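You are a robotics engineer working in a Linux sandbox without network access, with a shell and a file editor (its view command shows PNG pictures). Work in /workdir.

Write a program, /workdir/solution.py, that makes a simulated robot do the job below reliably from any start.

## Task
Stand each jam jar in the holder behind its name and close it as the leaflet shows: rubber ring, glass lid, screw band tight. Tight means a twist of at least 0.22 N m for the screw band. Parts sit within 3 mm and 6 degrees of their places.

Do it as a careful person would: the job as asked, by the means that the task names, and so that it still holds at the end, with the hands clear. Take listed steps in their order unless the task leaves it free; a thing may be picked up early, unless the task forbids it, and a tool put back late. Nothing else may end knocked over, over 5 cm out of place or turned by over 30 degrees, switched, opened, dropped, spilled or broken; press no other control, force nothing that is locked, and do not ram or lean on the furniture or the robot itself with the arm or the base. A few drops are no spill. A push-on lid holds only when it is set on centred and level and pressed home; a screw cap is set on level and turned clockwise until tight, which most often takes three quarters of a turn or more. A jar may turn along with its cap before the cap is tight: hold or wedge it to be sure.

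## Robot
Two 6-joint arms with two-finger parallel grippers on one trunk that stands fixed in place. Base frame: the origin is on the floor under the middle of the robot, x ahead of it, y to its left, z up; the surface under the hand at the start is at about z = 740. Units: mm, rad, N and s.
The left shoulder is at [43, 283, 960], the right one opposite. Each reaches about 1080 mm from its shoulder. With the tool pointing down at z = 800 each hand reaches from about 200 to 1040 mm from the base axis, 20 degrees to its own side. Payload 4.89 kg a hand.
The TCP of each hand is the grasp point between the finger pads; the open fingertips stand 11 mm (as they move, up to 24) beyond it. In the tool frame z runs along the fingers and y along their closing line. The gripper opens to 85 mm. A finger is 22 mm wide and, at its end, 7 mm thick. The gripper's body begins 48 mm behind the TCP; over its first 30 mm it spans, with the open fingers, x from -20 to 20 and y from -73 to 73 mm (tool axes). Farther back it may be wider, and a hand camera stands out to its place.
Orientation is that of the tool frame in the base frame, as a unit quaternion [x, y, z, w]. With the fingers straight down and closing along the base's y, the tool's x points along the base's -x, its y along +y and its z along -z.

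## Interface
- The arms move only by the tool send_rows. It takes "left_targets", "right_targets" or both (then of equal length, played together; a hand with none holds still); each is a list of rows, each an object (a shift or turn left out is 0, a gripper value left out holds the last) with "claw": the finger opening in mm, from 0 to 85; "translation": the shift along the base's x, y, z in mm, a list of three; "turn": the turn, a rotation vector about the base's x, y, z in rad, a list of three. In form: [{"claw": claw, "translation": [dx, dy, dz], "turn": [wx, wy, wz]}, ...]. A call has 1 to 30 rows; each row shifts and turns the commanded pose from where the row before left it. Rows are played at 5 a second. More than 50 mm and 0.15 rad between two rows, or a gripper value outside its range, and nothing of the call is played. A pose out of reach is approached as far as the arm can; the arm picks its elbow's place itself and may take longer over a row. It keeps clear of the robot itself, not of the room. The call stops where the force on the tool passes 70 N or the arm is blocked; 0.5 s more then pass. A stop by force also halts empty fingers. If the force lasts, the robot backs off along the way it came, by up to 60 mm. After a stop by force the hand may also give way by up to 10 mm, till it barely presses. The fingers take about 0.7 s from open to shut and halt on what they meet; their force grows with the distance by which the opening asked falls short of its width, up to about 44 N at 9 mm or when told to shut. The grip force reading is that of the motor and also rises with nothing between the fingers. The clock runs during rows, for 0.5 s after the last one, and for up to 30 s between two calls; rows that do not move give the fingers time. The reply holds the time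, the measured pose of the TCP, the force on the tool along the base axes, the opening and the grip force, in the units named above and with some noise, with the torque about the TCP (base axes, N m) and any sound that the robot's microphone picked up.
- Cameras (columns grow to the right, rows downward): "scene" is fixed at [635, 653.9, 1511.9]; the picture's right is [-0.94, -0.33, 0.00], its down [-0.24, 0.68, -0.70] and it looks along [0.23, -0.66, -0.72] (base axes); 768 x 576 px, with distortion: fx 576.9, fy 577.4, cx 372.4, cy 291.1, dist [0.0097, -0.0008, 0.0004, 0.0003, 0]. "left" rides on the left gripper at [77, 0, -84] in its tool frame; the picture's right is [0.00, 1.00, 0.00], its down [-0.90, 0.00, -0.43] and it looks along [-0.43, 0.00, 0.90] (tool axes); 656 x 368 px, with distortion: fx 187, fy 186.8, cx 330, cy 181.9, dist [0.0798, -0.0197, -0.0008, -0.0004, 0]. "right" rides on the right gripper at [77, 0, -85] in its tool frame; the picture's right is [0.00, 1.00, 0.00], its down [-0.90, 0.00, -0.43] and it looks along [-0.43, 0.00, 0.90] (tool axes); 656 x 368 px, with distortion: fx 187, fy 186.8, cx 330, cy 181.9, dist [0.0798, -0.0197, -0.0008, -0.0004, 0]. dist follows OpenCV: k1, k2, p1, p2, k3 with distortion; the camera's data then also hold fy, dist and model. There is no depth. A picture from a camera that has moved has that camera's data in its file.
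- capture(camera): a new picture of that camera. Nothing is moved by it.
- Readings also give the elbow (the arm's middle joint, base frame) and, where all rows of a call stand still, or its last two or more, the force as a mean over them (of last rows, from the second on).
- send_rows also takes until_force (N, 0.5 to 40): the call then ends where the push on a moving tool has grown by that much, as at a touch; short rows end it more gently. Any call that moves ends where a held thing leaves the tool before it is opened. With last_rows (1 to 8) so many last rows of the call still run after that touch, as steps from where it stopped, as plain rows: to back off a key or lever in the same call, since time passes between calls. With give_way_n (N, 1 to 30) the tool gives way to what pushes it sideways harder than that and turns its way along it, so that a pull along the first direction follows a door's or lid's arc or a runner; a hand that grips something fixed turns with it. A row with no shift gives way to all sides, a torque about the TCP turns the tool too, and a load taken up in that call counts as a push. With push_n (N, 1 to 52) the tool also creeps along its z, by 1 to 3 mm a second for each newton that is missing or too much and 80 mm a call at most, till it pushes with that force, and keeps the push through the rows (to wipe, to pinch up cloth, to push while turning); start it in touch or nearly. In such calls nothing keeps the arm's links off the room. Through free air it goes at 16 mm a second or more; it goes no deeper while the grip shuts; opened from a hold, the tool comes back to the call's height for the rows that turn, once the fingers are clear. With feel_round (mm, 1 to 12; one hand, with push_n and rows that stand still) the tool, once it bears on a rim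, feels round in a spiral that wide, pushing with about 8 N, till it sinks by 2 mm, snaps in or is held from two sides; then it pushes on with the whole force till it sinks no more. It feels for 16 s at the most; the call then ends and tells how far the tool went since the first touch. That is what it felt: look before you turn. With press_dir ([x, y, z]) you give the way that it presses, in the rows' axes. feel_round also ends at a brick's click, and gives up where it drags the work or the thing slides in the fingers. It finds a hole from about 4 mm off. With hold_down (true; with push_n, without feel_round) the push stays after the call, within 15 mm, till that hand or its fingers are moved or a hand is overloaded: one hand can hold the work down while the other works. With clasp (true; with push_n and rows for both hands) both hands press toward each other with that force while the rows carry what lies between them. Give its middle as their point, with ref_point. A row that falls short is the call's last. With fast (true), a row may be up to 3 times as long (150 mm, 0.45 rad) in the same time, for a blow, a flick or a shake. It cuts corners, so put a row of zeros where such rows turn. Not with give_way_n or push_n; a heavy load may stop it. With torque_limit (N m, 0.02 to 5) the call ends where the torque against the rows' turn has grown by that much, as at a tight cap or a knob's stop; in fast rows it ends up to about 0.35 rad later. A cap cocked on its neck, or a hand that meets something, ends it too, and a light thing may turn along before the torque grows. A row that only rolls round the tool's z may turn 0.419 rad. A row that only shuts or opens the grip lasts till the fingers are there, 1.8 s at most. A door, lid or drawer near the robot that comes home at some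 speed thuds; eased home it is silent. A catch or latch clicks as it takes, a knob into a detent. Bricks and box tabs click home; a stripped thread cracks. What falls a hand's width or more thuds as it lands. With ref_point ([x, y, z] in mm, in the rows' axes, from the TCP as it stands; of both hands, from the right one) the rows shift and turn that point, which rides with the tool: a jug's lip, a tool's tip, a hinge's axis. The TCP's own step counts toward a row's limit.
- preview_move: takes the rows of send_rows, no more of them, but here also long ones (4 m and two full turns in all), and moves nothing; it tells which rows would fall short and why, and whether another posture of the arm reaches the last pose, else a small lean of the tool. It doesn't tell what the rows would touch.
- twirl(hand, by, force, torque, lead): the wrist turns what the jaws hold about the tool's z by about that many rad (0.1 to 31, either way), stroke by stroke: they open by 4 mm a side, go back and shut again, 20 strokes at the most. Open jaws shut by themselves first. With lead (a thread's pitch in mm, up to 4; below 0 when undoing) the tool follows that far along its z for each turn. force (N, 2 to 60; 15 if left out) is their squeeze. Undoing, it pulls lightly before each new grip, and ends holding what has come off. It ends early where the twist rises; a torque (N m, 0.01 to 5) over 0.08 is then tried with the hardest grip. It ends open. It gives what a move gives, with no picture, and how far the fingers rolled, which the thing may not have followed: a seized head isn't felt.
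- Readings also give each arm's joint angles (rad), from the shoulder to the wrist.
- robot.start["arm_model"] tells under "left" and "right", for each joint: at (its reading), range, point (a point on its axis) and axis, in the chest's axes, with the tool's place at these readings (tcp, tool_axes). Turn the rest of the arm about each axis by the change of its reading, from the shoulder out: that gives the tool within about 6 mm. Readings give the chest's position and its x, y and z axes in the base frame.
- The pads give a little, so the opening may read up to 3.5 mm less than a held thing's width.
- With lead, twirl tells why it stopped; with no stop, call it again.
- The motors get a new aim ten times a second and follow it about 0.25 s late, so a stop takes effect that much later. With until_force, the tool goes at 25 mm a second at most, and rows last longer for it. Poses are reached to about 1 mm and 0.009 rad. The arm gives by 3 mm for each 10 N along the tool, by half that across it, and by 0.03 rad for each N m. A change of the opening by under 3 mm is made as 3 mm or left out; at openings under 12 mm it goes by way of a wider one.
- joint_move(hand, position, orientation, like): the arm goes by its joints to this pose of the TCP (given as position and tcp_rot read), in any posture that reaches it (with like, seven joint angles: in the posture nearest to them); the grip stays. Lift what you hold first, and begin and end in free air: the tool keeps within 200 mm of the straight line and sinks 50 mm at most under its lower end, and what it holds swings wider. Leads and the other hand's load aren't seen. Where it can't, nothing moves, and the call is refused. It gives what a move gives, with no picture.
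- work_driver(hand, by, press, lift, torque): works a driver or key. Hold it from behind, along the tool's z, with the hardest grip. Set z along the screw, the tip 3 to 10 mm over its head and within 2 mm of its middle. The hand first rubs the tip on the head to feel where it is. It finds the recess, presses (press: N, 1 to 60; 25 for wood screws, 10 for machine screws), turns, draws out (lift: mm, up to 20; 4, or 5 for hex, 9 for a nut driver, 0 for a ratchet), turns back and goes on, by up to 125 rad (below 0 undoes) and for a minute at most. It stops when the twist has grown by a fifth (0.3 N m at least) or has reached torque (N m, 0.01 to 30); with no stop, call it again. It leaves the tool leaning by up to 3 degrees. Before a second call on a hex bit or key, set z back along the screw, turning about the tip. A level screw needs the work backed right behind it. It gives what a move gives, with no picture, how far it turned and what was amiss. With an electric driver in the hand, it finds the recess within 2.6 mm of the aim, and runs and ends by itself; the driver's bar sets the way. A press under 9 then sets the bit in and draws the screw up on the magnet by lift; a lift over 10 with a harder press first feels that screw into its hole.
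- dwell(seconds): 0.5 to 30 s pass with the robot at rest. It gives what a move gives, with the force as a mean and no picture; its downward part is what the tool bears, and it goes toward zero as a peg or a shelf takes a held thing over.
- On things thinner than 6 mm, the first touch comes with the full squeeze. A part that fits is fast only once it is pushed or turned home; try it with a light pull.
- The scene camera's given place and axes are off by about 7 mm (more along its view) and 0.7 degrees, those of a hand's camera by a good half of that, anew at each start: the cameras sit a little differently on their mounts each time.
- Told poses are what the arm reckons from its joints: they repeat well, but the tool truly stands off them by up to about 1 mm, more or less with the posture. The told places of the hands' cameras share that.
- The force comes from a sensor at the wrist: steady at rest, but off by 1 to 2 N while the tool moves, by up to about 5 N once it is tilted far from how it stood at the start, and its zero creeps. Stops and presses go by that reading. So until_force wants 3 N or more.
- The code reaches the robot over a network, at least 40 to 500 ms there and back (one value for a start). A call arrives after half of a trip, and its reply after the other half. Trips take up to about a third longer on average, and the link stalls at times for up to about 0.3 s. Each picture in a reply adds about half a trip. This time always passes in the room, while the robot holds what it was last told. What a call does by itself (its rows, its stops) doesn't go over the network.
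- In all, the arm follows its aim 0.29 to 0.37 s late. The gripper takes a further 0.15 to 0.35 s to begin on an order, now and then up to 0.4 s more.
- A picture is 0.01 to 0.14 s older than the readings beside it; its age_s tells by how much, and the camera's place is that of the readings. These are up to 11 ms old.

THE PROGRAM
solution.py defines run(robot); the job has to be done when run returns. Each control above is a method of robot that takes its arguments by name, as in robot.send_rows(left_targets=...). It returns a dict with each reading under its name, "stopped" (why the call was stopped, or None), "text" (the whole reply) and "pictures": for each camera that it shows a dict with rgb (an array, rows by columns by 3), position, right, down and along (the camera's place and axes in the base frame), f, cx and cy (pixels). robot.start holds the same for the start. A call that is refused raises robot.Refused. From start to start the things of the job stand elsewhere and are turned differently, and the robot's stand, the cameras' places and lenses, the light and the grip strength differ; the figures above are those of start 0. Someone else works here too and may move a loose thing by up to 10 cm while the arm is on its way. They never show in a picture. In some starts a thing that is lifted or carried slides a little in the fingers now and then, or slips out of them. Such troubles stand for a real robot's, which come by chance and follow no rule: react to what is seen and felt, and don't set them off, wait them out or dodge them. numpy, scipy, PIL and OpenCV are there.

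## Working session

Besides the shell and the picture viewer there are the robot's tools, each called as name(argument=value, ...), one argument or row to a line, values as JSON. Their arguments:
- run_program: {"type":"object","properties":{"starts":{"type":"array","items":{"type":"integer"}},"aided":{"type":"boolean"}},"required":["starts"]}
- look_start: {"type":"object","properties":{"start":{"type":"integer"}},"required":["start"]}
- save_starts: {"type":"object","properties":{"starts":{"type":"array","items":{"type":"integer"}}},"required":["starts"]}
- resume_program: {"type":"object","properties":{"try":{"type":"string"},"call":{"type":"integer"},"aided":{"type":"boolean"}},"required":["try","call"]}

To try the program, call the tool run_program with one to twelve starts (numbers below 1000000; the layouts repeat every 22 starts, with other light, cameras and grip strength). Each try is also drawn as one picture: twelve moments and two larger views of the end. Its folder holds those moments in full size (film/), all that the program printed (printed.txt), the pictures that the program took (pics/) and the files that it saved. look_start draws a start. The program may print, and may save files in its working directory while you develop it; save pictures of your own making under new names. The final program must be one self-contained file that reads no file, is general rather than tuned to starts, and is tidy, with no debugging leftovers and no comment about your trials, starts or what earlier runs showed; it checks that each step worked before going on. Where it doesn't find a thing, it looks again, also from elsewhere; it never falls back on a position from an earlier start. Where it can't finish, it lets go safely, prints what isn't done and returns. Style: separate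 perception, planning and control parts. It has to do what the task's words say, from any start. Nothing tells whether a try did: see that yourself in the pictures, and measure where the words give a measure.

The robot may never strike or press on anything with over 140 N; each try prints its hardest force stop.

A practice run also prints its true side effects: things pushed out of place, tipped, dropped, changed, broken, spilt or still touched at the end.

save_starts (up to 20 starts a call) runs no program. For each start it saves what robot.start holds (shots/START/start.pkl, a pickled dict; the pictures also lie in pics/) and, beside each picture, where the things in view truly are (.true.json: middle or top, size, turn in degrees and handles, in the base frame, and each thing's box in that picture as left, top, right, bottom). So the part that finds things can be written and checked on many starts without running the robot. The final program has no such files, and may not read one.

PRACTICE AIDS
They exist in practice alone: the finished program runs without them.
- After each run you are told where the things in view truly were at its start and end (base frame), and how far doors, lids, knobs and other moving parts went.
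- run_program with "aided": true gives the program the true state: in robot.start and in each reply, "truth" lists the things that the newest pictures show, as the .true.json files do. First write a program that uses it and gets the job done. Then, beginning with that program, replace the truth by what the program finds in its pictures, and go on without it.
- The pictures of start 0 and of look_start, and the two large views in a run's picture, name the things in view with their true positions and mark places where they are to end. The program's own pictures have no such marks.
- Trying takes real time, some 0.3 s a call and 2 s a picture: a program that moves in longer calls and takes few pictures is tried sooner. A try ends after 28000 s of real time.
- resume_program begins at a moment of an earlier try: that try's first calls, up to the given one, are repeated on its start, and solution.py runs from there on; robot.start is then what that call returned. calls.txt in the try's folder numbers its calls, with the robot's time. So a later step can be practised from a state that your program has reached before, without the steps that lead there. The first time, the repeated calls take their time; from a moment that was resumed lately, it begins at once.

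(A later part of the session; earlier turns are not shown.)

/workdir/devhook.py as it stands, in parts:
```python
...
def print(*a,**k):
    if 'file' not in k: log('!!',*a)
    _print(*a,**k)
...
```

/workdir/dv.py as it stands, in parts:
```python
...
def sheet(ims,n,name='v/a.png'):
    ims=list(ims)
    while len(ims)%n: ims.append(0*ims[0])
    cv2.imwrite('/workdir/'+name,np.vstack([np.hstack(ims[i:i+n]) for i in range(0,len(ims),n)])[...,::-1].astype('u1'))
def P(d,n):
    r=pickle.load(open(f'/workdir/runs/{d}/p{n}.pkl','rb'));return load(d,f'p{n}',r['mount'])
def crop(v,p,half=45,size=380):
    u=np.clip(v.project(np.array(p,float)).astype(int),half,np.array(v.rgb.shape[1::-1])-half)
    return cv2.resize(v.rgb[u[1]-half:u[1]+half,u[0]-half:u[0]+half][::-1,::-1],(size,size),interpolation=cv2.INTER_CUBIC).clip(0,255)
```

```bash
cd /workdir; cat devhook.py; cat dv.py; cat lg.sh; cat ld.py; ls; ls tries 2>/dev/null | tail -5
```

```text
# ---- development logging
import pickle as _pk, contextlib as _cl, traceback as _tb
np.set_printoptions(precision=2,suppress=True,linewidth=220)
_N=[0];_LOG=[None]
def log(*a):
    if _LOG[0] is None: _LOG[0]=open('log.txt','w')
    print(*a,file=_LOG[0],flush=True)
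class _Proxy:
    def __init__(s,r): s._r=r;s.start=r.start;s.Refused=r.Refused;s.state=r.start;s.truth=r.start.get('truth')
    def __getattr__(s,name):
        f=getattr(s._r,name)
        def call(**kw):
            import sys
            rep=f(**kw);_N[0]+=1
            if rep.get('truth'): s.truth=rep['truth']
            fr=sys._getframe(1);st=[]
            while fr and len(st)<5: st.append(fr.f_code.co_name);fr=fr.f_back
            st=[x for x in st if x not in('play','travel','<lambda>','_inner','attempt')][:3]
            if name=='capture':
                r=dict(rep);r['state']={k:v for k,v in s.state.items() if k not in('pictures','truth','text','arm_model')}
                me=sys._getframe(1).f_locals.get('self');r['mount']=getattr(me,'mount',None);r['by']=st
                _pk.dump(r,open(f'p{_N[0]}.pkl','wb'));log(f'#{_N[0]} pic',kw['camera'],'<'.join(st))
            elif 't' in rep:
                s.state=rep;h=kw.get('hand') or ('left' if 'left_targets' in kw else 'right' if 'right_targets' in kw else getattr(sys._getframe(1).f_locals.get('self'),'side','left'))
                e=Rotation.from_quat(rep[h+'_tcp_rot'])*Rotation.from_quat([0,1,0,0]).inv()
                txt=' '.join(x for x in rep['text'].split('\n') if not x.startswith(('stops so far','left_','right_','chest','t:','left joints','right joints')))
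                log(f'#{_N[0]} t{rep["t"]}',h[0],'<'.join(st),rep[h+'_position'],np.round(e.as_euler('ZYX',degrees=True),1).tolist(),'F',rep[h+'_wrist_force'],'Mz',rep[h+'_moment'][2],'w',rep[h+'_grip_width'],rep[h+'_finger_force'],txt.replace('the force on the tool changed by as much as was asked; the commanded pose now lies on the row\'s line, as far along as the tool got','TOUCH'))
            return rep
        return call
_inner=run
def run(robot):
    try: _inner(_Proxy(robot))
    except Exception:
        log(_tb.format_exc());raise
_ROB=[None]
_KEY={'jar':'jam jar','rubber ring':'ring','glass lid':'lid','screw band':'band'}
_MID={'jar':31,'rubber ring':2,'glass lid':1,'screw band':10}
def _true(kind,pos):
    T=[t for t in (_ROB[0].truth or []) if _KEY[kind.name] in t['name']]
    if not T: return ''
    t=min(T,key=lambda t:np.linalg.norm(np.array(t['centre'])-up(_MID[kind.name])-pos))
    return f"| true-est {np.array(t['centre'])-up(_MID[kind.name])-pos} tilt {t['tilt']} yaw {t['yaw']} {t['name'][:5]}"
def _th(h):
    T=[t for t in (_ROB[0].truth or []) if 'holder' in t['name']]
    return f"H({h.x:.1f},{h.y:.1f},{math.degrees(h.yaw):.1f})"+(f" true {T[0]['centre'][:2]} {T[0]['yaw']+90}" if T else '') if h else 'None'
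def _spy(name,fmt,callers=None):
    f=globals()[name]
    def g(*a,**k):
        import sys
        r=f(*a,**k)
        if callers is None or sys._getframe(1).f_code.co_name in callers: log('  =',name,fmt(r,*a))
        return r
    globals()[name]=g
_pf=lambda p,*a: f"{p.kind.name} {p.position} sh {p.share:.2f} yaw {math.degrees(p.yaw):.0f} {_true(p.kind,p.position)}" if p else 'None'
_spy('measure_closely',_pf);_spy('find_mouth',_pf);_spy('measure',_pf,('look_into','lay_ring','lay_lid','screw_band','inspect','top_of'))
_spy('measure_hold',lambda r,v,h:f"{h.kind.name} off {r.offset} d {r.offset-h.offset} lean {math.degrees(r.lean):.1f} dl {math.degrees(r.lean-h.lean):.1f} {_true(h.kind,v.tool.position+turned(r.offset,yaw_of(v.tool.rotation)))}" if r else 'None')
_spy('find_holder',lambda r,*a:_th(r));_spy('refine_holder',lambda r,*a:f"{_th(r[0])} sh {r[1]:.2f}",('look_into','locate'))
_spy('calibrate',lambda r,*a:f"{np.degrees(r[0][:3])} {r[0][3:]} {_th(r[1])} sh {r[2]:.2f}")
_spy('find_parts',lambda r,v,k,*a:k.name+' '+' '.join(f"{p.position.round()}{p.share:.2f}" for p in r))
for _n in('read_jar','read_names','find_mat','plan_draw','plan_return'): _spy(_n,lambda r,*a:str(r))
_print=print
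def print(*a,**k):
    if 'file' not in k: log('!!',*a)
    _print(*a,**k)
def run(robot):
    _ROB[0]=_Proxy(robot)
    try: _inner(_ROB[0])
    except Exception:
        log(_tb.format_exc());raise
import pickle,glob,sys,time
for f in sorted(glob.glob('/workdir/src/*.py')): exec(compile(open(f).read(),f,'exec'))
np.set_printoptions(precision=2,suppress=True,linewidth=200)
SETS=('006_start13','007_start2','007_start5','007_start8','007_start17')
def load(d,n,mount=None):
    r=pickle.load(open(f'/workdir/runs/{d}/{n}.pkl','rb'));h=list(r['pictures'])[0];s=r['state']
    v=View(r['pictures'][h],Tool(s[h+'_position'],Rotation.from_quat(s[h+'_tcp_rot']),s[h+'_grip_width']) if h!='scene' else None,mount);v.truth=r.get('truth');v.r=r;v.h=h
    return v
def tr(v,n): return [t for t in v.truth if n in t['name']]
def draw(v,outl,k=3,box=None):
    im=cv2.resize(v.rgb.astype('u1'),None,fx=k,fy=k,interpolation=cv2.INTER_CUBIC)
    uv=(v.project(outl.points)+.5)*k-.5
    for p,s in zip(uv,v.sees(outl.points)): cv2.circle(im,(int(round(p[0])),int(round(p[1]))),1 if k>3 else 0,(0,0,255) if s else (255,0,255),-1)
    if box: c=np.clip(uv.mean(0).astype(int),box//2,np.array(im.shape[1::-1])-box//2);im=im[c[1]-box//2:c[1]+box//2,c[0]-box//2:c[0]+box//2]
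    return im[::-1,::-1]
def sheet(ims,n,name='v/a.png'):
    ims=list(ims)
    while len(ims)%n: ims.append(0*ims[0])
    cv2.imwrite('/workdir/'+name,np.vstack([np.hstack(ims[i:i+n]) for i in range(0,len(ims),n)])[...,::-1].astype('u1'))
def P(d,n):
    r=pickle.load(open(f'/workdir/runs/{d}/p{n}.pkl','rb'));return load(d,f'p{n}',r['mount'])
def crop(v,p,half=45,size=380):
    u=np.clip(v.project(np.array(p,float)).astype(int),half,np.array(v.rgb.shape[1::-1])-half)
    return cv2.resize(v.rgb[u[1]-half:u[1]+half,u[0]-half:u[0]+half][::-1,::-1],(size,size),interpolation=cv2.INTER_CUBIC).clip(0,255)
#!/bin/bash
# lg.sh dir pattern-to-drop
d=${1:-$(ls -d /workdir/runs/* | tail -1)}
grep -v "${2:- pic \| move<}" $d/log.txt | sed "s/np.float64//g; s/'name': //g; s/'size'[^]]*], //g; s/'foot_top_z'[^]]*]//g; s/\(\.[0-9][0-9]\)[0-9]*/\1/g; s/array//g; s/<run//g; s/<<module>//; s/  */ /g" | cut -c1-${W:-330}
import pickle,json,numpy as np
def start(i): return pickle.load(open(f'/workdir/shots/{i}/start.pkl','rb'))
def truth(i):
    out=[]
    for c in ('scene','left','right'):
        for t in json.load(open(f'/workdir/shots/{i}/pics/000_{c}.true.json'))['things']:
            if not any(o['name']==t['name'] and np.allclose(o['centre'],t['centre'],atol=3) for o in out): out.append(t)
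    return out
build.sh
cam0.py
devhook.py
dv.py
exp1.py
exp2.py
exp3.py
exp4.py
exp5.py
ld.py
lg.sh
lib0.py
m.py
mounts.pkl
pics
runs
shots
solution.py
src
start0
t1.py
t2.py
t3.py
t4.py
t5.py
t6.py
t7.py
t8.py
t9.py
v
```

View /workdir/start0/pics/000_scene.png

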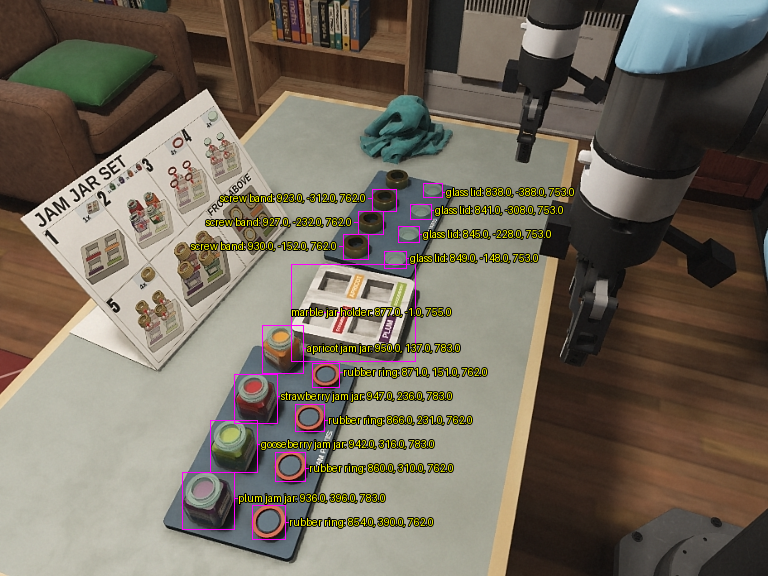

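```bash
cd /workdir; ls runs; grep -n "pic.*look_into" runs/021_start1/log.txt | head -40 | cut -c1-100; grep "= find_mouth" runs/021_start1/log.txt | head -30 | cut -c1-160
```

```text
003_start0
004_start0
005_start0
006_start13
007_start17
007_start2
007_start5
007_start8
008_start1
009_start1
010_start1
011_start1
012_start1
013_start1
014_start1
015_start1
016_start1
017_start1
018_start1
019_start1
020_start1
021_start1
022_start1
80:#64 pic left look<look_into<stand_jar
99:#81 pic left look<look_into<stand_jar
102:#83 pic left look<locate<look_into
106:#85 pic left look<look_into<stand_jar
109:#87 pic left look<locate<look_into
113:#89 pic left look<look_into<stand_jar
131:#102 pic left look<look_into<stand_jar
142:#111 pic left look<look_into<stand_jar
161:#125 pic left look<look_into<stand_jar
179:#141 pic left look<look_into<stand_jar
206:#160 pic left look<look_into<stand_jar
220:#172 pic left look<look_into<stand_jar
223:#174 pic left look<locate<look_into
227:#176 pic left look<look_into<stand_jar
244:#190 pic left look<look_into<lay_ring
269:#210 pic left look<look_into<lay_ring
280:#219 pic left look<look_into<lay_ring
283:#221 pic left look<locate<look_into
287:#223 pic left look<look_into<lay_ring
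290:#225 pic left look<locate<look_into
294:#227 pic left look<look_into<lay_ring
297:#229 pic left look<locate<look_into
319:#246 pic left look<look_into<lay_ring
323:#248 pic left look<locate<look_into
327:#250 pic left look<look_into<lay_ring
339:#260 pic left look<look_into<lay_ring
357:#273 pic left look<look_into<lay_ring
361:#275 pic left look<locate<look_into
365:#277 pic left look<look_into<lay_ring
406:#312 pic left look<look_into<lay_ring
440:#336 pic left look<look_into<lay_ring
444:#338 pic left look<locate<look_into
448:#340 pic left look<look_into<lay_ring
471:#358 pic left look<look_into<lay_ring
517:#396 pic left look<look_into<lay_ring
522:#399 pic left look<locate<look_into
526:#401 pic left look<look_into<lay_ring
590:#451 pic left look<look_into<lay_ring
609:#468 pic left look<look_into<lay_ring
612:#470 pic left look<locate<look_into
  = find_mouth jar [749.29  36.81 752.  ] sh 0.45 yaw 0 | true-est [-0.29  0.19  0.  ] tilt 0 yaw -90.0 straw
  = find_mouth jar [749.22  36.78 752.  ] sh 0.49 yaw 0 | true-est [-0.22  0.22  0.  ] tilt 0 yaw -90.0 straw
  = find_mouth jar [749.28  36.8  752.  ] sh 0.51 yaw 0 | true-est [-0.28  0.2   0.  ] tilt 0 yaw -90.0 straw
  = find_mouth jar [750.19 -45.25 752.  ] sh 0.53 yaw 0 | true-est [-0.19  0.25  0.  ] tilt 0 yaw -90.0 apric
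  = find_mouth jar [669.83  36.44 752.  ] sh 0.62 yaw 0 | true-est [-0.83  0.56  0.  ] tilt 0 yaw -87.0 plum 
  = find_mouth jar [669.71 -45.46 752.  ] sh 0.48 yaw 0 | true-est [ 0.29 -0.54  0.  ] tilt 0 yaw -89.0 goose
  = find_mouth jar [669.52 -45.67 752.  ] sh 0.51 yaw 0 | true-est [ 0.48 -0.33  0.  ] tilt 0 yaw -89.0 goose
  = find_mouth jar [750.17 -44.98 752.  ] sh 0.51 yaw 0 | true-est [-0.17 -0.02  0.  ] tilt 0 yaw -90.0 apric
  = find_mouth jar [750.01 -44.77 752.  ] sh 0.49 yaw 0 | true-est [-0.01 -0.23  0.  ] tilt 0 yaw -90.0 apric
  = find_mouth jar [749.86 -44.97 752.  ] sh 0.42 yaw 0 | true-est [ 0.14 -0.03  0.  ] tilt 0 yaw -90.0 apric
  = find_mouth jar [749.89 -45.02 752.  ] sh 0.48 yaw 0 | true-est [0.11 0.02 0.  ] tilt 0 yaw -90.0 apric
  = find_mouth jar [749.82 -44.75 752.  ] sh 0.50 yaw 0 | true-est [ 0.18 -0.25  0.  ] tilt 0 yaw -90.0 apric
  = find_mouth jar [750.   -44.84 752.  ] sh 0.52 yaw 0 | true-est [-0.   -0.16  0.  ] tilt 0 yaw -90.0 apric
  = find_mouth jar [749.99 -45.   752.  ] sh 0.51 yaw 0 | true-est [ 0.01 -0.    0.  ] tilt 0 yaw -90.0 apric
  = find_mouth jar [749.85 -44.96 752.  ] sh 0.50 yaw 0 | true-est [ 0.15 -0.04  0.  ] tilt 0 yaw -90.0 apric
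  = find_mouth jar [749.72 -44.9  752.  ] sh 0.51 yaw 0 | true-est [ 0.28 -0.1   0.  ] tilt 0 yaw -90.0 apric
  = find_mouth jar [749.32  36.81 752.  ] sh 0.50 yaw 0 | true-est [-0.32  0.19  0.  ] tilt 0 yaw -90.0 straw
  = find_mouth jar [669.52 -45.49 752.  ] sh 0.50 yaw 0 | true-est [ 0.48 -0.51  0.  ] tilt 0 yaw -89.0 goose
  = find_mouth jar [669.59 -45.43 752.  ] sh 0.51 yaw 0 | true-est [ 0.41 -0.57  0.  ] tilt 0 yaw -89.0 goose
  = find_mouth jar [669.47 -45.83 752.  ] sh 0.51 yaw 0 | true-est [ 0.53 -0.17  0.  ] tilt 0 yaw -89.0 goose
  = find_mouth jar [669.55 -45.73 752.  ] sh 0.50 yaw 0 | true-est [ 0.45 -0.27  0.  ] tilt 0 yaw -89.0 goose
  = find_mouth jar [669.71 -46.   752.  ] sh 0.45 yaw 0 | true-est [ 0.29 -0.    0.  ] tilt 0 yaw -89.0 goose
  = find_mouth jar [669.63 -45.73 752.  ] sh 0.52 yaw 0 | true-est [ 0.37 -0.27  0.  ] tilt 0 yaw -89.0 goose
  = find_mouth jar [669.74  37.02 752.  ] sh 0.56 yaw 0 | true-est [-0.74 -0.02  0.  ] tilt 0 yaw -87.0 plum 
  = find_mouth jar [669.65  36.82 752.  ] sh 0.56 yaw 0 | true-est [-0.65 -0.82  0.  ] tilt 0 yaw -87.0 plum 
```

```bash
cd /workdir; cat > t10.py <<'E'
from dv import *
ims=[]
for n,p in ((81,(749.3,36.8)),(141,(669.8,36.4)),(190,(749.3,36.8)),(210,(749.3,36.8)),(219,(750,-45)),(246,(750,-45)),(312,(749.3,36.8)),(396,(669.6,-45.5))):
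    v=P('021_start1',n);print(n,v.origin,v.tool.position)
    ims.append(crop(v,[*p,812],48,380))
sheet(ims,4)
E
python3 t10.py
```

```text
81 [747.08  37.06 947.05] [826.1  36.4 857.8]
141 [667.93  37.5  947.33] [747.   36.4 858.1]
190 [747.86 -44.17 951.26] [827.1 -45.3 862.2]
210 [748.17 -43.88 951.6 ] [826.8 -45.2 862. ]
219 [747.67 -44.73 948.57] [826.9 -45.7 859.5]
246 [747.01 -44.74 951.63] [826.3 -45.8 862.6]
312 [747.56 -44.79 951.51] [826.4 -45.9 862.1]
396 [667.33 -44.99 951.55] [746.6 -45.6 862.5]
```

View /workdir/v/a.png

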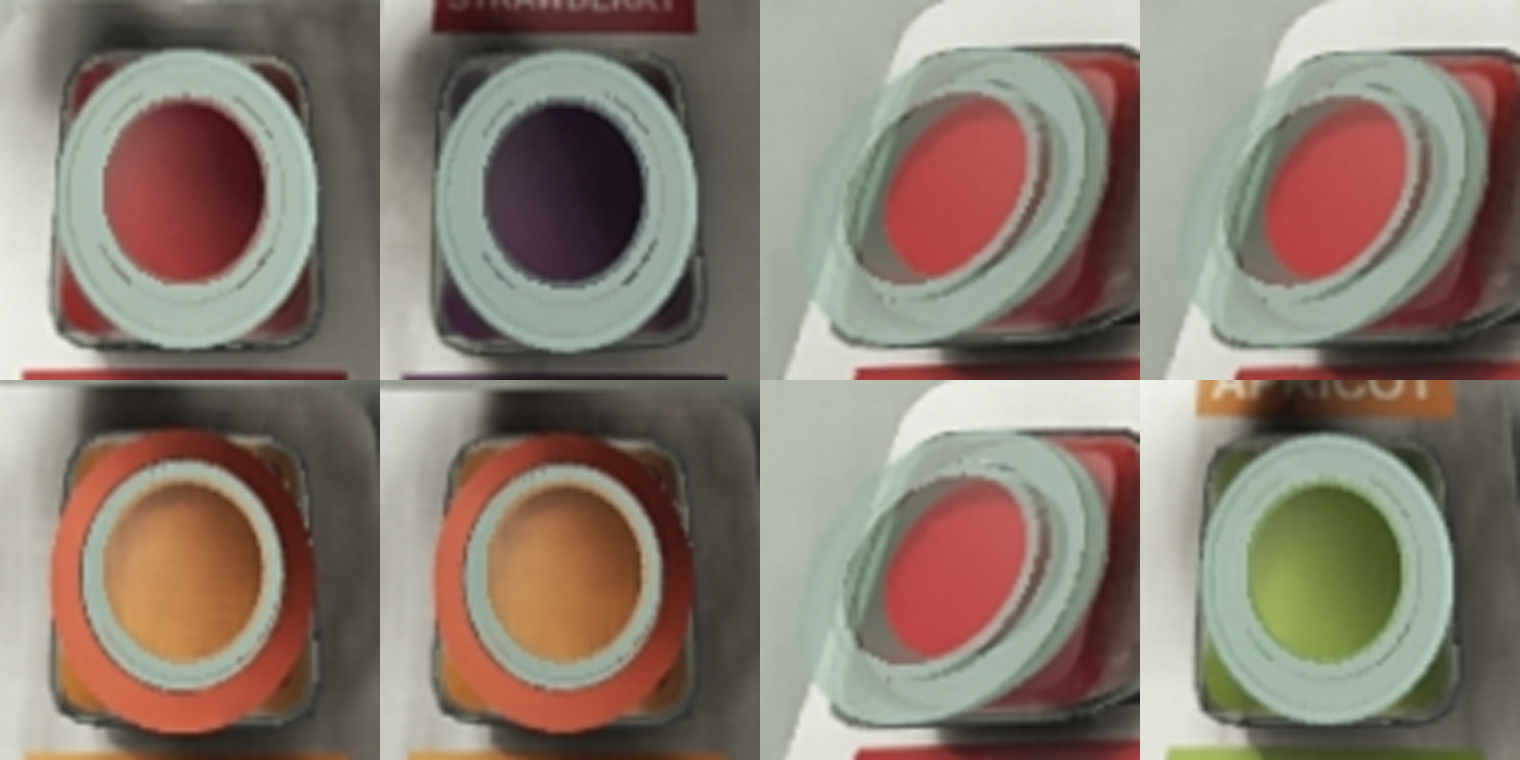

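```bash
cd /workdir; W=200 ./lg.sh runs/021_start1 ' pic ' | grep -A3 "pinch_lightly" | grep -v "^--" | head -70 | sed 's/<fetch//; s/<add//; s/grip<pinch_lightly/PL/' | cut -c1-150
```

```text
#186 t343.7 l PL [841.7, 391.5, 777.1] [-0.1, -0.0, -0.1] F [-0.1, -0.5, 1.2] Mz 0.02 w 42.0 1.5 
#187 t346.2 l move [841.8, 391.7, 800.9] [-0.1, -0.0, -0.1] F [-0.3, -0.3, 0.3] Mz 0.01 w 41.2 0.0 
#188 t348.1 l move<rise [841.2, 391.6, 862.5] [-0.1, -0.0, -0.1] F [-0.3, -0.4, 0.0] Mz 0.01 w 41.2 0.0 
#189 t352.3 l move<go<look_into [827.1, -45.3, 862.2] [-0.1, 0.0, 0.1] F [-0.1, -0.3, 0.6] Mz 0.02 w 41.2 0.0 
#204 t377.9 l PL [859.7, 152.2, 777.5] [0.0, -0.1, 0.0] F [-0.4, -0.2, 1.0] Mz 0.03 w 42.0 1.7 
#205 t379.6 l PL [859.7, 152.2, 777.5] [0.0, -0.1, 0.0] F [-0.2, -0.1, 1.1] Mz 0.03 w 46.7 0.1 
#206 t381.2 l PL [859.7, 152.2, 777.5] [0.0, -0.1, 0.0] F [-0.3, -0.2, 1.3] Mz 0.03 w 42.0 0.7 
#207 t383.7 l move [859.4, 151.9, 801.6] [0.0, -0.1, 0.0] F [-0.1, -0.3, 0.2] Mz 0.02 w 42.0 0.2 
#208 t385.6 l move<rise [859.5, 151.7, 862.5] [0.0, -0.1, 0.0] F [-0.3, -0.4, 0.4] Mz 0.01 w 42.0 0.6 
#209 t388.3 l move<go<look_into [826.8, -45.2, 862.0] [-0.0, 0.3, -0.1] F [-0.1, -0.3, 0.8] Mz 0.02 w 42.0 0.4 
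#238 t434.6 l PL [853.5, 231.7, 777.2] [0.0, -0.1, -0.3] F [-0.1, -0.3, 0.7] Mz 0.01 w 42.0 0.0 
#239 t436.2 l PL [853.5, 231.7, 777.2] [0.0, -0.1, -0.3] F [-0.4, -0.5, 0.7] Mz 0.01 w 47.1 0.0 
#240 t437.7 l PL [853.5, 231.7, 777.2] [0.0, -0.1, -0.3] F [-0.2, -0.3, 0.6] Mz 0.01 w 42.0 2.3 
#241 t439.4 l PL [853.5, 231.7, 777.2] [0.0, -0.1, -0.3] F [-0.4, -0.2, 0.7] Mz 0.02 w 46.7 0.0 
#242 t440.9 l PL [853.5, 231.7, 777.2] [0.0, -0.1, -0.3] F [-0.4, -0.5, 0.8] Mz 0.02 w 42.0 0.5 
#243 t443.4 l move [853.9, 231.5, 801.6] [0.0, -0.2, -0.3] F [-0.2, -0.5, 0.4] Mz 0.02 w 42.0 0.2 
#244 t445.2 l move<rise [853.6, 231.5, 862.8] [0.0, -0.1, -0.3] F [-0.5, -0.7, 0.2] Mz 0.0 w 42.0 0.3 
#245 t448.5 l move<go<look_into [826.3, -45.8, 862.6] [0.1, -0.1, -0.0] F [-0.1, -0.3, 0.9] Mz 0.01 w 42.0 0.2 
#269 t487.1 l PL [847.2, 311.1, 777.2] [-0.0, -0.1, 0.1] F [-0.2, -0.2, 1.5] Mz 0.01 w 42.0 0.5 
#270 t489.5 l move [847.5, 311.4, 801.1] [-0.0, -0.1, 0.1] F [-0.4, -0.1, 0.6] Mz 0.0 w 42.0 0.5 
#271 t491.4 l move<rise [847.6, 311.3, 862.2] [-0.0, -0.1, 0.1] F [-0.4, -0.2, 0.4] Mz 0.0 w 42.0 0.2 
#272 t495.1 l move<go<look_into [826.1, -46.3, 862.3] [-0.0, -0.1, 0.1] F [-0.4, 0.1, 0.9] Mz 0.02 w 42.0 0.4 
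#296 t537.3 l PL [878.3, 322.6, 781.7] [0.0, -0.1, -0.5] F [-0.7, -1.3, 9.7] Mz 0.04 w 42.8 2.1 stops so far: 1, the hardest at 70 N
#297 t539.6 l PL [878.2, 322.6, 781.9] [0.0, -0.1, -0.5] F [-0.1, -0.2, 1.1] Mz 0.0 w 47.1 0.1 stops so far: 1, the hardest at 70 N
#298 t541.1 l PL [878.2, 322.6, 782.0] [0.0, -0.1, -0.5] F [-0.3, -0.6, 1.4] Mz 0.0 w 42.4 0.1 stops so far: 1, the hardest at 70 N
#299 t542.6 l PL [878.2, 322.6, 782.0] [0.0, -0.1, -0.5] F [-0.2, -0.5, 1.2] Mz 0.0 w 47.1 0.1 stops so far: 1, the hardest at 70 N
#300 t544.2 l PL [878.2, 322.6, 782.1] [0.0, -0.1, -0.5] F [-0.2, -0.5, 1.2] Mz -0.01 w 41.2 0.2 stops so far: 1, the hardest at 70 N
#301 t545.9 l PL [878.1, 322.5, 782.1] [0.0, -0.1, -0.5] F [-0.2, -0.4, 1.3] Mz 0.0 w 47.1 0.0 stops so far: 1, the hardest at 70 N
#302 t547.6 l PL [878.1, 322.5, 782.1] [0.0, -0.1, -0.5] F [-0.3, -0.2, 1.3] Mz -0.01 w 41.2 0.1 stops so far: 1, the hardest at 70 N
#303 t549.1 l PL [878.1, 322.5, 782.1] [0.0, -0.1, -0.5] F [-0.3, -0.3, 1.2] Mz 0.0 w 47.1 0.1 stops so far: 1, the hardest at 70 N
#304 t550.8 l PL [878.2, 322.5, 782.1] [0.0, -0.1, -0.5] F [-0.2, -0.3, 1.2] Mz 0.0 w 41.2 0.2 stops so far: 1, the hardest at 70 N
#305 t552.3 l PL [878.2, 322.5, 782.1] [0.0, -0.1, -0.5] F [-0.2, -0.5, 1.0] Mz -0.01 w 47.1 0.1 stops so far: 1, the hardest at 70 N
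#306 t554.0 l PL [878.2, 322.5, 782.1] [0.0, -0.1, -0.5] F [-0.3, -0.3, 1.3] Mz -0.01 w 41.2 0.1 stops so far: 1, the hardest at 70 N
#307 t555.6 l PL [878.1, 322.5, 782.1] [0.0, -0.1, -0.5] F [-0.2, -0.2, 1.3] Mz 0.0 w 47.1 0.1 stops so far: 1, the hardest at 70 N
#308 t557.4 l PL [878.2, 322.6, 782.4] [0.0, -0.1, -0.5] F [0.1, -0.3, 1.5] Mz 0.0 w 40.9 1.0 stops so far: 1, the hardest at 70 N
#309 t559.8 l move [877.6, 323.5, 800.8] [0.0, 0.2, 0.0] F [0.1, -0.7, 0.7] Mz -0.01 w 40.5 0.1 stops so far: 1, the hardest at 70 N
#310 t561.7 l move<rise [877.7, 323.3, 862.4] [0.0, 0.2, 0.0] F [-0.4, -0.3, 0.8] Mz 0.01 w 40.5 0.0 stops so far: 1, the hardest at 70 N
#311 t565.6 l move<go<look_into [826.4, -45.9, 862.1] [0.0, 0.2, 0.0] F [-0.2, 0.0, 1.2] Mz 0.01 w 40.5 0.1 stops so far: 1, the hardest at 70 N
#332 t602.5 l PL [887.9, 322.9, 777.3] [-14.9, 0.1, -0.1] F [0.0, 0.1, 2.0] Mz 0.02 w 41.6 0.5 stops so far: 1, the hardest at 70 N
#333 t605.0 l move [888.1, 322.8, 801.2] [-14.9, 0.1, -0.1] F [-0.3, -0.2, 0.9] Mz 0.01 w 41.6 0.4 stops so far: 1, the hardest at 70 N
#334 t606.9 l move<rise [888.0, 322.7, 862.1] [-14.9, 0.1, -0.1] F [0.1, -0.5, 0.6] Mz 0.02 w 41.6 0.6 stops so far: 1, the hardest at 70 N
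#335 t610.2 l move<go<look_into [825.7, 35.6, 862.1] [-0.1, -0.1, 0.3] F [-0.2, 0.4, 1.0] Mz 0.03 w 41.6 0.3 stops so far: 1, the hardest at 70 N
#354 t640.8 l PL [889.7, 320.7, 775.5] [15.1, 0.1, 0.4] F [-0.2, -0.1, 2.1] Mz 0.02 w 41.6 0.6 stops so far: 1, the hardest at 70 N
#355 t643.3 l move [889.4, 321.1, 798.6] [15.1, 0.1, 0.4] F [-0.7, 0.1, 0.7] Mz 0.01 w 41.2 0.1 stops so far: 1, the hardest at 70 N
#356 t645.1 l move<rise [888.9, 320.4, 862.5] [15.1, 0.1, 0.4] F [-0.6, -0.2, 0.9] Mz 0.01 w 41.2 0.0 stops so far: 1, the hardest at 70 N
#357 t648.4 l move<go<look_into [826.3, 35.9, 862.4] [0.1, -0.1, 0.1] F [-0.3, 0.2, 1.1] Mz 0.02 w 41.2 0.0 stops so far: 1, the hardest at 70 N
#384 t692.8 l PL [889.4, 321.0, 774.9] [29.9, 0.1, -0.3] F [-0.7, -0.1, 1.7] Mz 0.03 w 41.2 0.1 stops so far: 1, the hardest at 70 N
#385 t694.4 l PL [889.4, 321.1, 774.9] [29.9, 0.1, -0.3] F [-0.7, 0.1, 1.6] Mz 0.03 w 47.1 0.0 stops so far: 1, the hardest at 70 N
#386 t696.1 l PL [889.4, 321.1, 774.9] [29.9, 0.1, -0.3] F [-0.6, 0.0, 1.5] Mz 0.03 w 41.2 0.1 stops so far: 1, the hardest at 70 N
#387 t697.8 l PL [889.4, 321.0, 774.9] [29.9, 0.1, -0.3] F [-0.6, -0.2, 1.6] Mz 0.03 w 47.1 0.0 stops so far: 1, the hardest at 70 N
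#388 t699.5 l PL [889.4, 321.0, 774.9] [29.9, 0.1, -0.3] F [-0.8, 0.0, 1.6] Mz 0.03 w 41.2 0.1 stops so far: 1, the hardest at 70 N
#389 t701.0 l PL [889.4, 321.0, 774.9] [29.9, 0.1, -0.3] F [-0.8, -0.1, 1.5] Mz 0.03 w 47.1 0.0 stops so far: 1, the hardest at 70 N
#390 t702.6 l PL [889.4, 321.0, 774.9] [29.9, 0.1, -0.3] F [-0.6, 0.0, 1.4] Mz 0.03 w 41.2 0.0 stops so far: 1, the hardest at 70 N
#391 t704.1 l PL [889.4, 321.1, 774.9] [29.9, 0.1, -0.3] F [-0.6, -0.2, 1.8] Mz 0.03 w 47.1 0.1 stops so far: 1, the hardest at 70 N
#392 t705.8 l PL [889.4, 321.1, 774.9] [29.9, 0.1, -0.3] F [-0.7, -0.1, 1.8] Mz 0.02 w 40.9 1.5 stops so far: 1, the hardest at 70 N
#393 t708.3 l move [889.3, 320.9, 799.0] [29.9, 0.1, -0.3] F [-0.9, 0.3, 1.1] Mz 0.01 w 40.5 0.1 stops so far: 1, the hardest at 70 N
#394 t710.1 l move<rise [889.3, 320.9, 862.8] [29.9, 0.1, -0.3] F [-0.3, 0.1, 1.1] Mz 0.01 w 40.5 0.0 stops so far: 1, the hardest at 70 N
#395 t714.2 l move<go<look_into [746.6, -45.6, 862.5] [0.1, -0.1, 0.3] F [-0.7, 0.2, 1.3] Mz 0.02 w 40.5 0.0 stops so far: 1, the hardest at 70 N
#447 t809.9 l PL [889.1, 320.6, 774.8] [44.9, 0.1, 0.0] F [-0.9, -0.2, 2.1] Mz 0.02 w 42.0 0.5 stops so far: 1, the hardest at 70 N
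#448 t812.4 l move [889.0, 320.7, 798.9] [44.9, 0.1, 0.0] F [-0.7, -0.3, 1.0] Mz 0.01 w 41.2 0.1 stops so far: 1, the hardest at 70 N
#449 t814.2 l move<rise [888.9, 320.5, 861.9] [44.9, 0.1, 0.0] F [-0.5, 0.1, 0.7] Mz 0.02 w 41.2 0.0 stops so far: 1, the hardest at 70 N
#450 t818.3 l move<go<look_into [746.1, -46.5, 862.2] [0.3, -0.3, 0.3] F [-0.5, 0.1, 1.5] Mz 0.02 w 41.2 0.0 stops so far: 1, the hardest at 70 N
#495 t896.0 l PL [889.3, 320.5, 774.9] [60.0, 0.2, -0.1] F [-0.5, -0.2, 2.2] Mz 0.04 w 41.2 0.0 stops so far: 1, the hardest at 70 N
#496 t897.5 l PL [889.3, 320.5, 774.9] [60.0, 0.2, -0.1] F [-0.6, -0.2, 2.2] Mz 0.04 w 47.1 0.1 stops so far: 1, the hardest at 70 N
#497 t899.2 l PL [889.3, 320.5, 774.9] [60.0, 0.2, -0.1] F [-0.6, -0.2, 2.2] Mz 0.04 w 41.2 0.0 stops so far: 1, the hardest at 70 N
#498 t900.9 l PL [889.3, 320.5, 774.9] [60.0, 0.2, -0.1] F [-0.4, -0.4, 2.0] Mz 0.05 w 47.1 0.1 stops so far: 1, the hardest at 70 N
#499 t902.6 l PL [889.3, 320.5, 774.9] [60.0, 0.2, -0.1] F [-0.4, -0.4, 2.3] Mz 0.04 w 41.2 0.0 stops so far: 1, the hardest at 70 N
#500 t904.0 l PL [889.3, 320.5, 774.9] [60.0, 0.2, -0.1] F [-0.4, -0.3, 1.9] Mz 0.05 w 47.1 0.1 stops so far: 1, the hardest at 70 N
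#501 t905.7 l PL [889.3, 320.5, 774.9] [60.0, 0.2, -0.1] F [-0.6, -0.4, 2.1] Mz 0.03 w 41.2 0.0 stops so far: 1, the hardest at 70 N
#502 t907.2 l PL [889.3, 320.5, 774.9] [60.0, 0.2, -0.1] F [-0.4, -0.3, 2.1] Mz 0.04 w 47.1 0.1 stops so far: 1, the hardest at 70 N
```

```bash
cd /workdir; W=200 ./lg.sh runs/021_start1 'xxxx' | sed -n '56,100p' | cut -c1-190
```

```text
#46 t95.8 l move<calibrate [667.7, 34.1, 850.4] [129.9, 0.0, 0.1] F [0.7, 0.1, -0.2] Mz 0.01 w 85.1 0.1 
#47 pic left look<calibrate<<genexpr>
#48 t102.9 l move<calibrate [707.8, -52.3, 850.3] [-80.1, -0.0, 0.2] F [0.2, 0.2, 0.2] Mz 0.0 w 85.1 0.0 
#49 pic left look<calibrate<<genexpr>
 = calibrate [-0.32 -0.04 -0.24] [ 1.06 -32.97 -114.56] H(699.4,-4.9,-0.0) true [699.0, -4.0] 0.0 sh 0.94
 = read_names ['apricot', 'strawberry', 'gooseberry', 'plum']
#50 t107.5 l move<go<search [899.9, 270.9, 949.8] [-0.5, -0.0, -0.2] F [-0.3, -0.6, 0.0] Mz 0.01 w 85.1 0.1 
#51 pic left look<search<fetch
 = find_parts jar [935. 238. 752.]0.85 [941. 158. 752.]0.71 [921. 393. 752.]0.51
#52 t110.5 l move<go<fetch [935.9, 238.8, 865.2] [-0.0, -0.2, 0.1] F [-0.2, -0.3, 0.3] Mz 0.02 w 85.1 0.1 
#53 pic left look<fetch<add
 = measure_closely jar [935.65 238.15 752. ] sh 0.88 yaw 3 | true-est [-0.65 0.85 0. ] tilt 0 yaw -86.0 straw
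#54 t113.0 l move<fetch<add [935.9, 238.7, 851.1] [3.2, -0.1, 0.1] F [0.0, 0.0, 0.7] Mz 0.01 w 62.3 0.1 
#55 t114.2 l move<settle<fetch [935.8, 238.9, 841.9] [3.2, -0.1, 0.1] F [0.2, -0.5, 0.7] Mz 0.01 w 62.3 0.1 
#56 t115.5 l move<settle<fetch [936.4, 238.2, 841.8] [2.7, 0.3, -0.1] F [-0.1, -0.5, 0.3] Mz 0.02 w 62.3 0.1 
#57 t116.8 l move<settle<fetch [935.5, 237.6, 841.2] [3.2, -0.1, 0.1] F [0.1, -0.2, 0.3] Mz 0.02 w 62.3 0.0 
#58 t119.9 l feel<fetch<add [935.7, 237.8, 800.5] [3.2, -0.2, 0.1] F [0.1, -0.4, 0.6] Mz 0.0 w 62.3 0.1 
#59 t122.6 l grip<fetch<add [935.7, 237.9, 800.7] [3.2, -0.1, 0.1] F [0.6, 0.2, 2.6] Mz 0.01 w 48.5 29.1 
#60 t124.2 l move<fetch<add [935.1, 237.9, 824.1] [3.2, -0.1, 0.1] F [0.0, -0.3, -1.5] Mz 0.01 w 48.5 29.2 
#61 t126.1 l move<rise<fetch [935.7, 237.8, 885.3] [3.2, -0.1, 0.1] F [0.1, -0.2, -1.6] Mz -0.01 w 48.5 29.3 
#62 pic left look<stand_jar<add
 = measure_hold jar off [ 0.01 -0.07 -48.34] d [ 0.05 -0.07 0.36] lean 0.0 dl 0.0 | true-est [-0.72 0.27 0.04] tilt 0 yaw -86.0 straw
 = read_jar ('strawberry', True)
#63 t129.6 l move<go<look_into [826.9, 36.9, 885.2] [-0.2, -0.0, -0.2] F [0.1, 0.3, -1.2] Mz 0.02 w 48.5 29.5 
#64 pic left look<look_into<stand_jar
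 = measure_hold jar off [ 0.21 -0.03 -48.47] d [ 0.2 0.03 -0.13] lean 0.0 dl 0.0 | true-est [-0.11 0.13 0.27] tilt 0 yaw -89.0 straw
 = refine_holder H(699.3,-4.6,-0.0) true [699.0, -4.0] 0.0 sh 0.95
#65 t132.1 l move<hover<stand_jar [749.4, 36.1, 885.5] [-0.2, -0.1, -0.2] F [0.5, 0.1, -0.9] Mz 0.01 w 48.5 29.5 
#66 t134.8 l move<settle<hover [749.4, 36.6, 822.3] [-0.2, 0.2, 0.2] F [0.0, -0.2, -0.7] Mz 0.01 w 48.5 29.6 
#67 t136.0 l move<settle<hover [749.3, 36.7, 822.3] [0.3, -0.1, -0.3] F [-0.2, 0.2, -1.0] Mz 0.0 w 48.5 29.6 
#68 t137.3 l move<settle<hover [749.5, 36.6, 821.8] [-0.2, 0.2, 0.2] F [-0.3, -0.2, -0.9] Mz 0.0 w 48.5 29.4 
#69 t138.6 l move<settle<hover [749.5, 36.6, 821.9] [-0.2, 0.2, 0.2] F [-0.3, -0.2, -0.8] Mz 0.0 w 48.5 29.4 
#70 t139.8 l move<settle<hover [749.5, 36.7, 821.4] [0.3, 0.0, -0.3] F [-0.2, -0.2, -1.2] Mz 0.01 w 48.5 29.1 
#71 t141.1 l move<settle<hover [748.6, 36.2, 821.6] [0.3, 0.0, -0.2] F [0.0, 0.2, -1.3] Mz 0.01 w 48.5 29.2 
#72 t142.4 l move<settle<hover [749.3, 36.6, 821.3] [-0.2, -0.2, 0.5] F [0.0, -0.2, -1.0] Mz 0.01 w 48.5 29.0 
#73 t143.7 l move<settle<hover [749.2, 36.5, 821.7] [-0.2, -0.0, -0.3] F [0.3, -0.2, -1.2] Mz 0.02 w 48.5 29.0 
#74 t145.8 l press<sink<lower [749.3, 36.5, 810.6] [-0.2, -0.0, -0.2] F [-0.2, -0.1, -0.6] Mz 0.03 w 48.5 29.1 
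#75 t147.9 l press<sink<lower [749.5, 36.7, 805.2] [-0.2, -0.0, -0.2] F [0.3, 0.0, -0.6] Mz 0.04 w 48.5 29.2 
#76 t149.9 l press<sink<lower [749.3, 36.5, 800.8] [-0.3, -0.2, 0.0] F [2.3, 1.1, 3.1] Mz -0.02 w 48.5 29.6 
#77 t152.1 l press<sink<lower [749.2, 36.4, 800.8] [-0.3, -0.2, 0.0] F [2.1, 0.8, 3.3] Mz -0.02 w 48.5 29.4 
#78 t154.6 l grip<release<stand_jar [749.2, 36.4, 800.8] [-0.3, -0.2, 0.0] F [0.1, 0.3, 0.7] Mz 0.04 w 59.7 0.0 
#79 t156.5 l move<rise<go [748.9, 36.4, 857.2] [-0.3, -0.1, 0.0] F [0.2, 0.1, 0.3] Mz 0.01 w 59.7 0.0 
#80 t158.2 l move<go<look_into [826.1, 36.4, 857.8] [0.2, 0.1, 0.1] F [-0.4, 0.1, 0.3] Mz 0.02 w 59.7 0.1 
#81 pic left look<look_into<stand_jar
 = find_mouth jar [749.29 36.81 752. ] sh 0.45 yaw 0 | true-est [-0.29 0.19 0. ] tilt 0 yaw -90.0 straw
```

```bash
cd /workdir; cat m.py; head -30 exp5.py; ls runs/021_start1 | grep -v "^p[0-9]" | head; tail -c 600 runs/009_start1/printed.txt; grep -ril "out of place" runs/*/*.txt | head
```

```text
ML=np.array([-0.005545140055272602, -0.0007630630650495351, -0.004177226270320764, 1.0550059594109118, -32.969824434808366, -114.56227305743519]);MR=np.array([-0.0010548995222084364, 0.0032801635468411388, -0.0012244440987146572, 2.959038359881153, -28.611950437599013, -113.4829511038204])
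def T(robot,n): return [t for t in robot.truth if n in t['name']]
def near(robot,c):
    t=min(T(robot,'ring'),key=lambda t:np.linalg.norm(np.array(t['centre'])-c));return np.array(t['centre']),t['tilt']
def run(robot):
    L=Arm(robot,'left');L.mount=ML;D=hand_rotation()
    L.go([900,270,950],D,85);rings=find_parts(L.look(),RING,(760.,))
    for k,(aim,r) in enumerate([(7.5,16.6),(5,17),(0,17),(0,18.5),(3,16),(8.5,16.6)]):
        c=rings[k%4].position;L.go(c+up(57),D,85);c=measure(L.look(),RING,c,6).position
        p=c+[0,r,fingertip(20)]
        L.move(p+up(14),D,20);L.settle(p+up(7),D,.4);L.look();L.sink(5,p[2]-3);log('= touch tips',L.position[2]-fingertip(20),L.position-p)
        L.move(L.position+up(.9),step=5);L.grip(aim);L.look();z0=L.position.copy();log('= grip',aim,r,'tips',L.position[2]-fingertip(L.opening),L.opening,L.squeeze,near(robot,c)[0]-c,near(robot,c)[1])
        st=L.travel(L.aim+up(24),step=8);L.look();t=near(robot,c+up(24));log('= lifted',st,L.opening,L.squeeze,t[0]-c-(L.position-z0),t[1])
        L.travel(L.aim+[0,0,40]);L.travel(L.aim+[-80,-60,0],step=30);L.travel(L.aim+[80,60,0],step=30);L.look();t=near(robot,c+up(64));log('= carried',L.opening,L.squeeze,t[0]-c-(L.position-z0),t[1])
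        if t[0][2]>780: L.travel(z0+up(15));L.settle(z0+up(5),D);L.sink(5,z0[2])
        L.grip(20);L.move(L.position+up(40));L.look();t=near(robot,c);log('= end',t[0]-c,t[1])
calls.txt
film
film.png
log.txt
pics
printed.txt
solution.py
```

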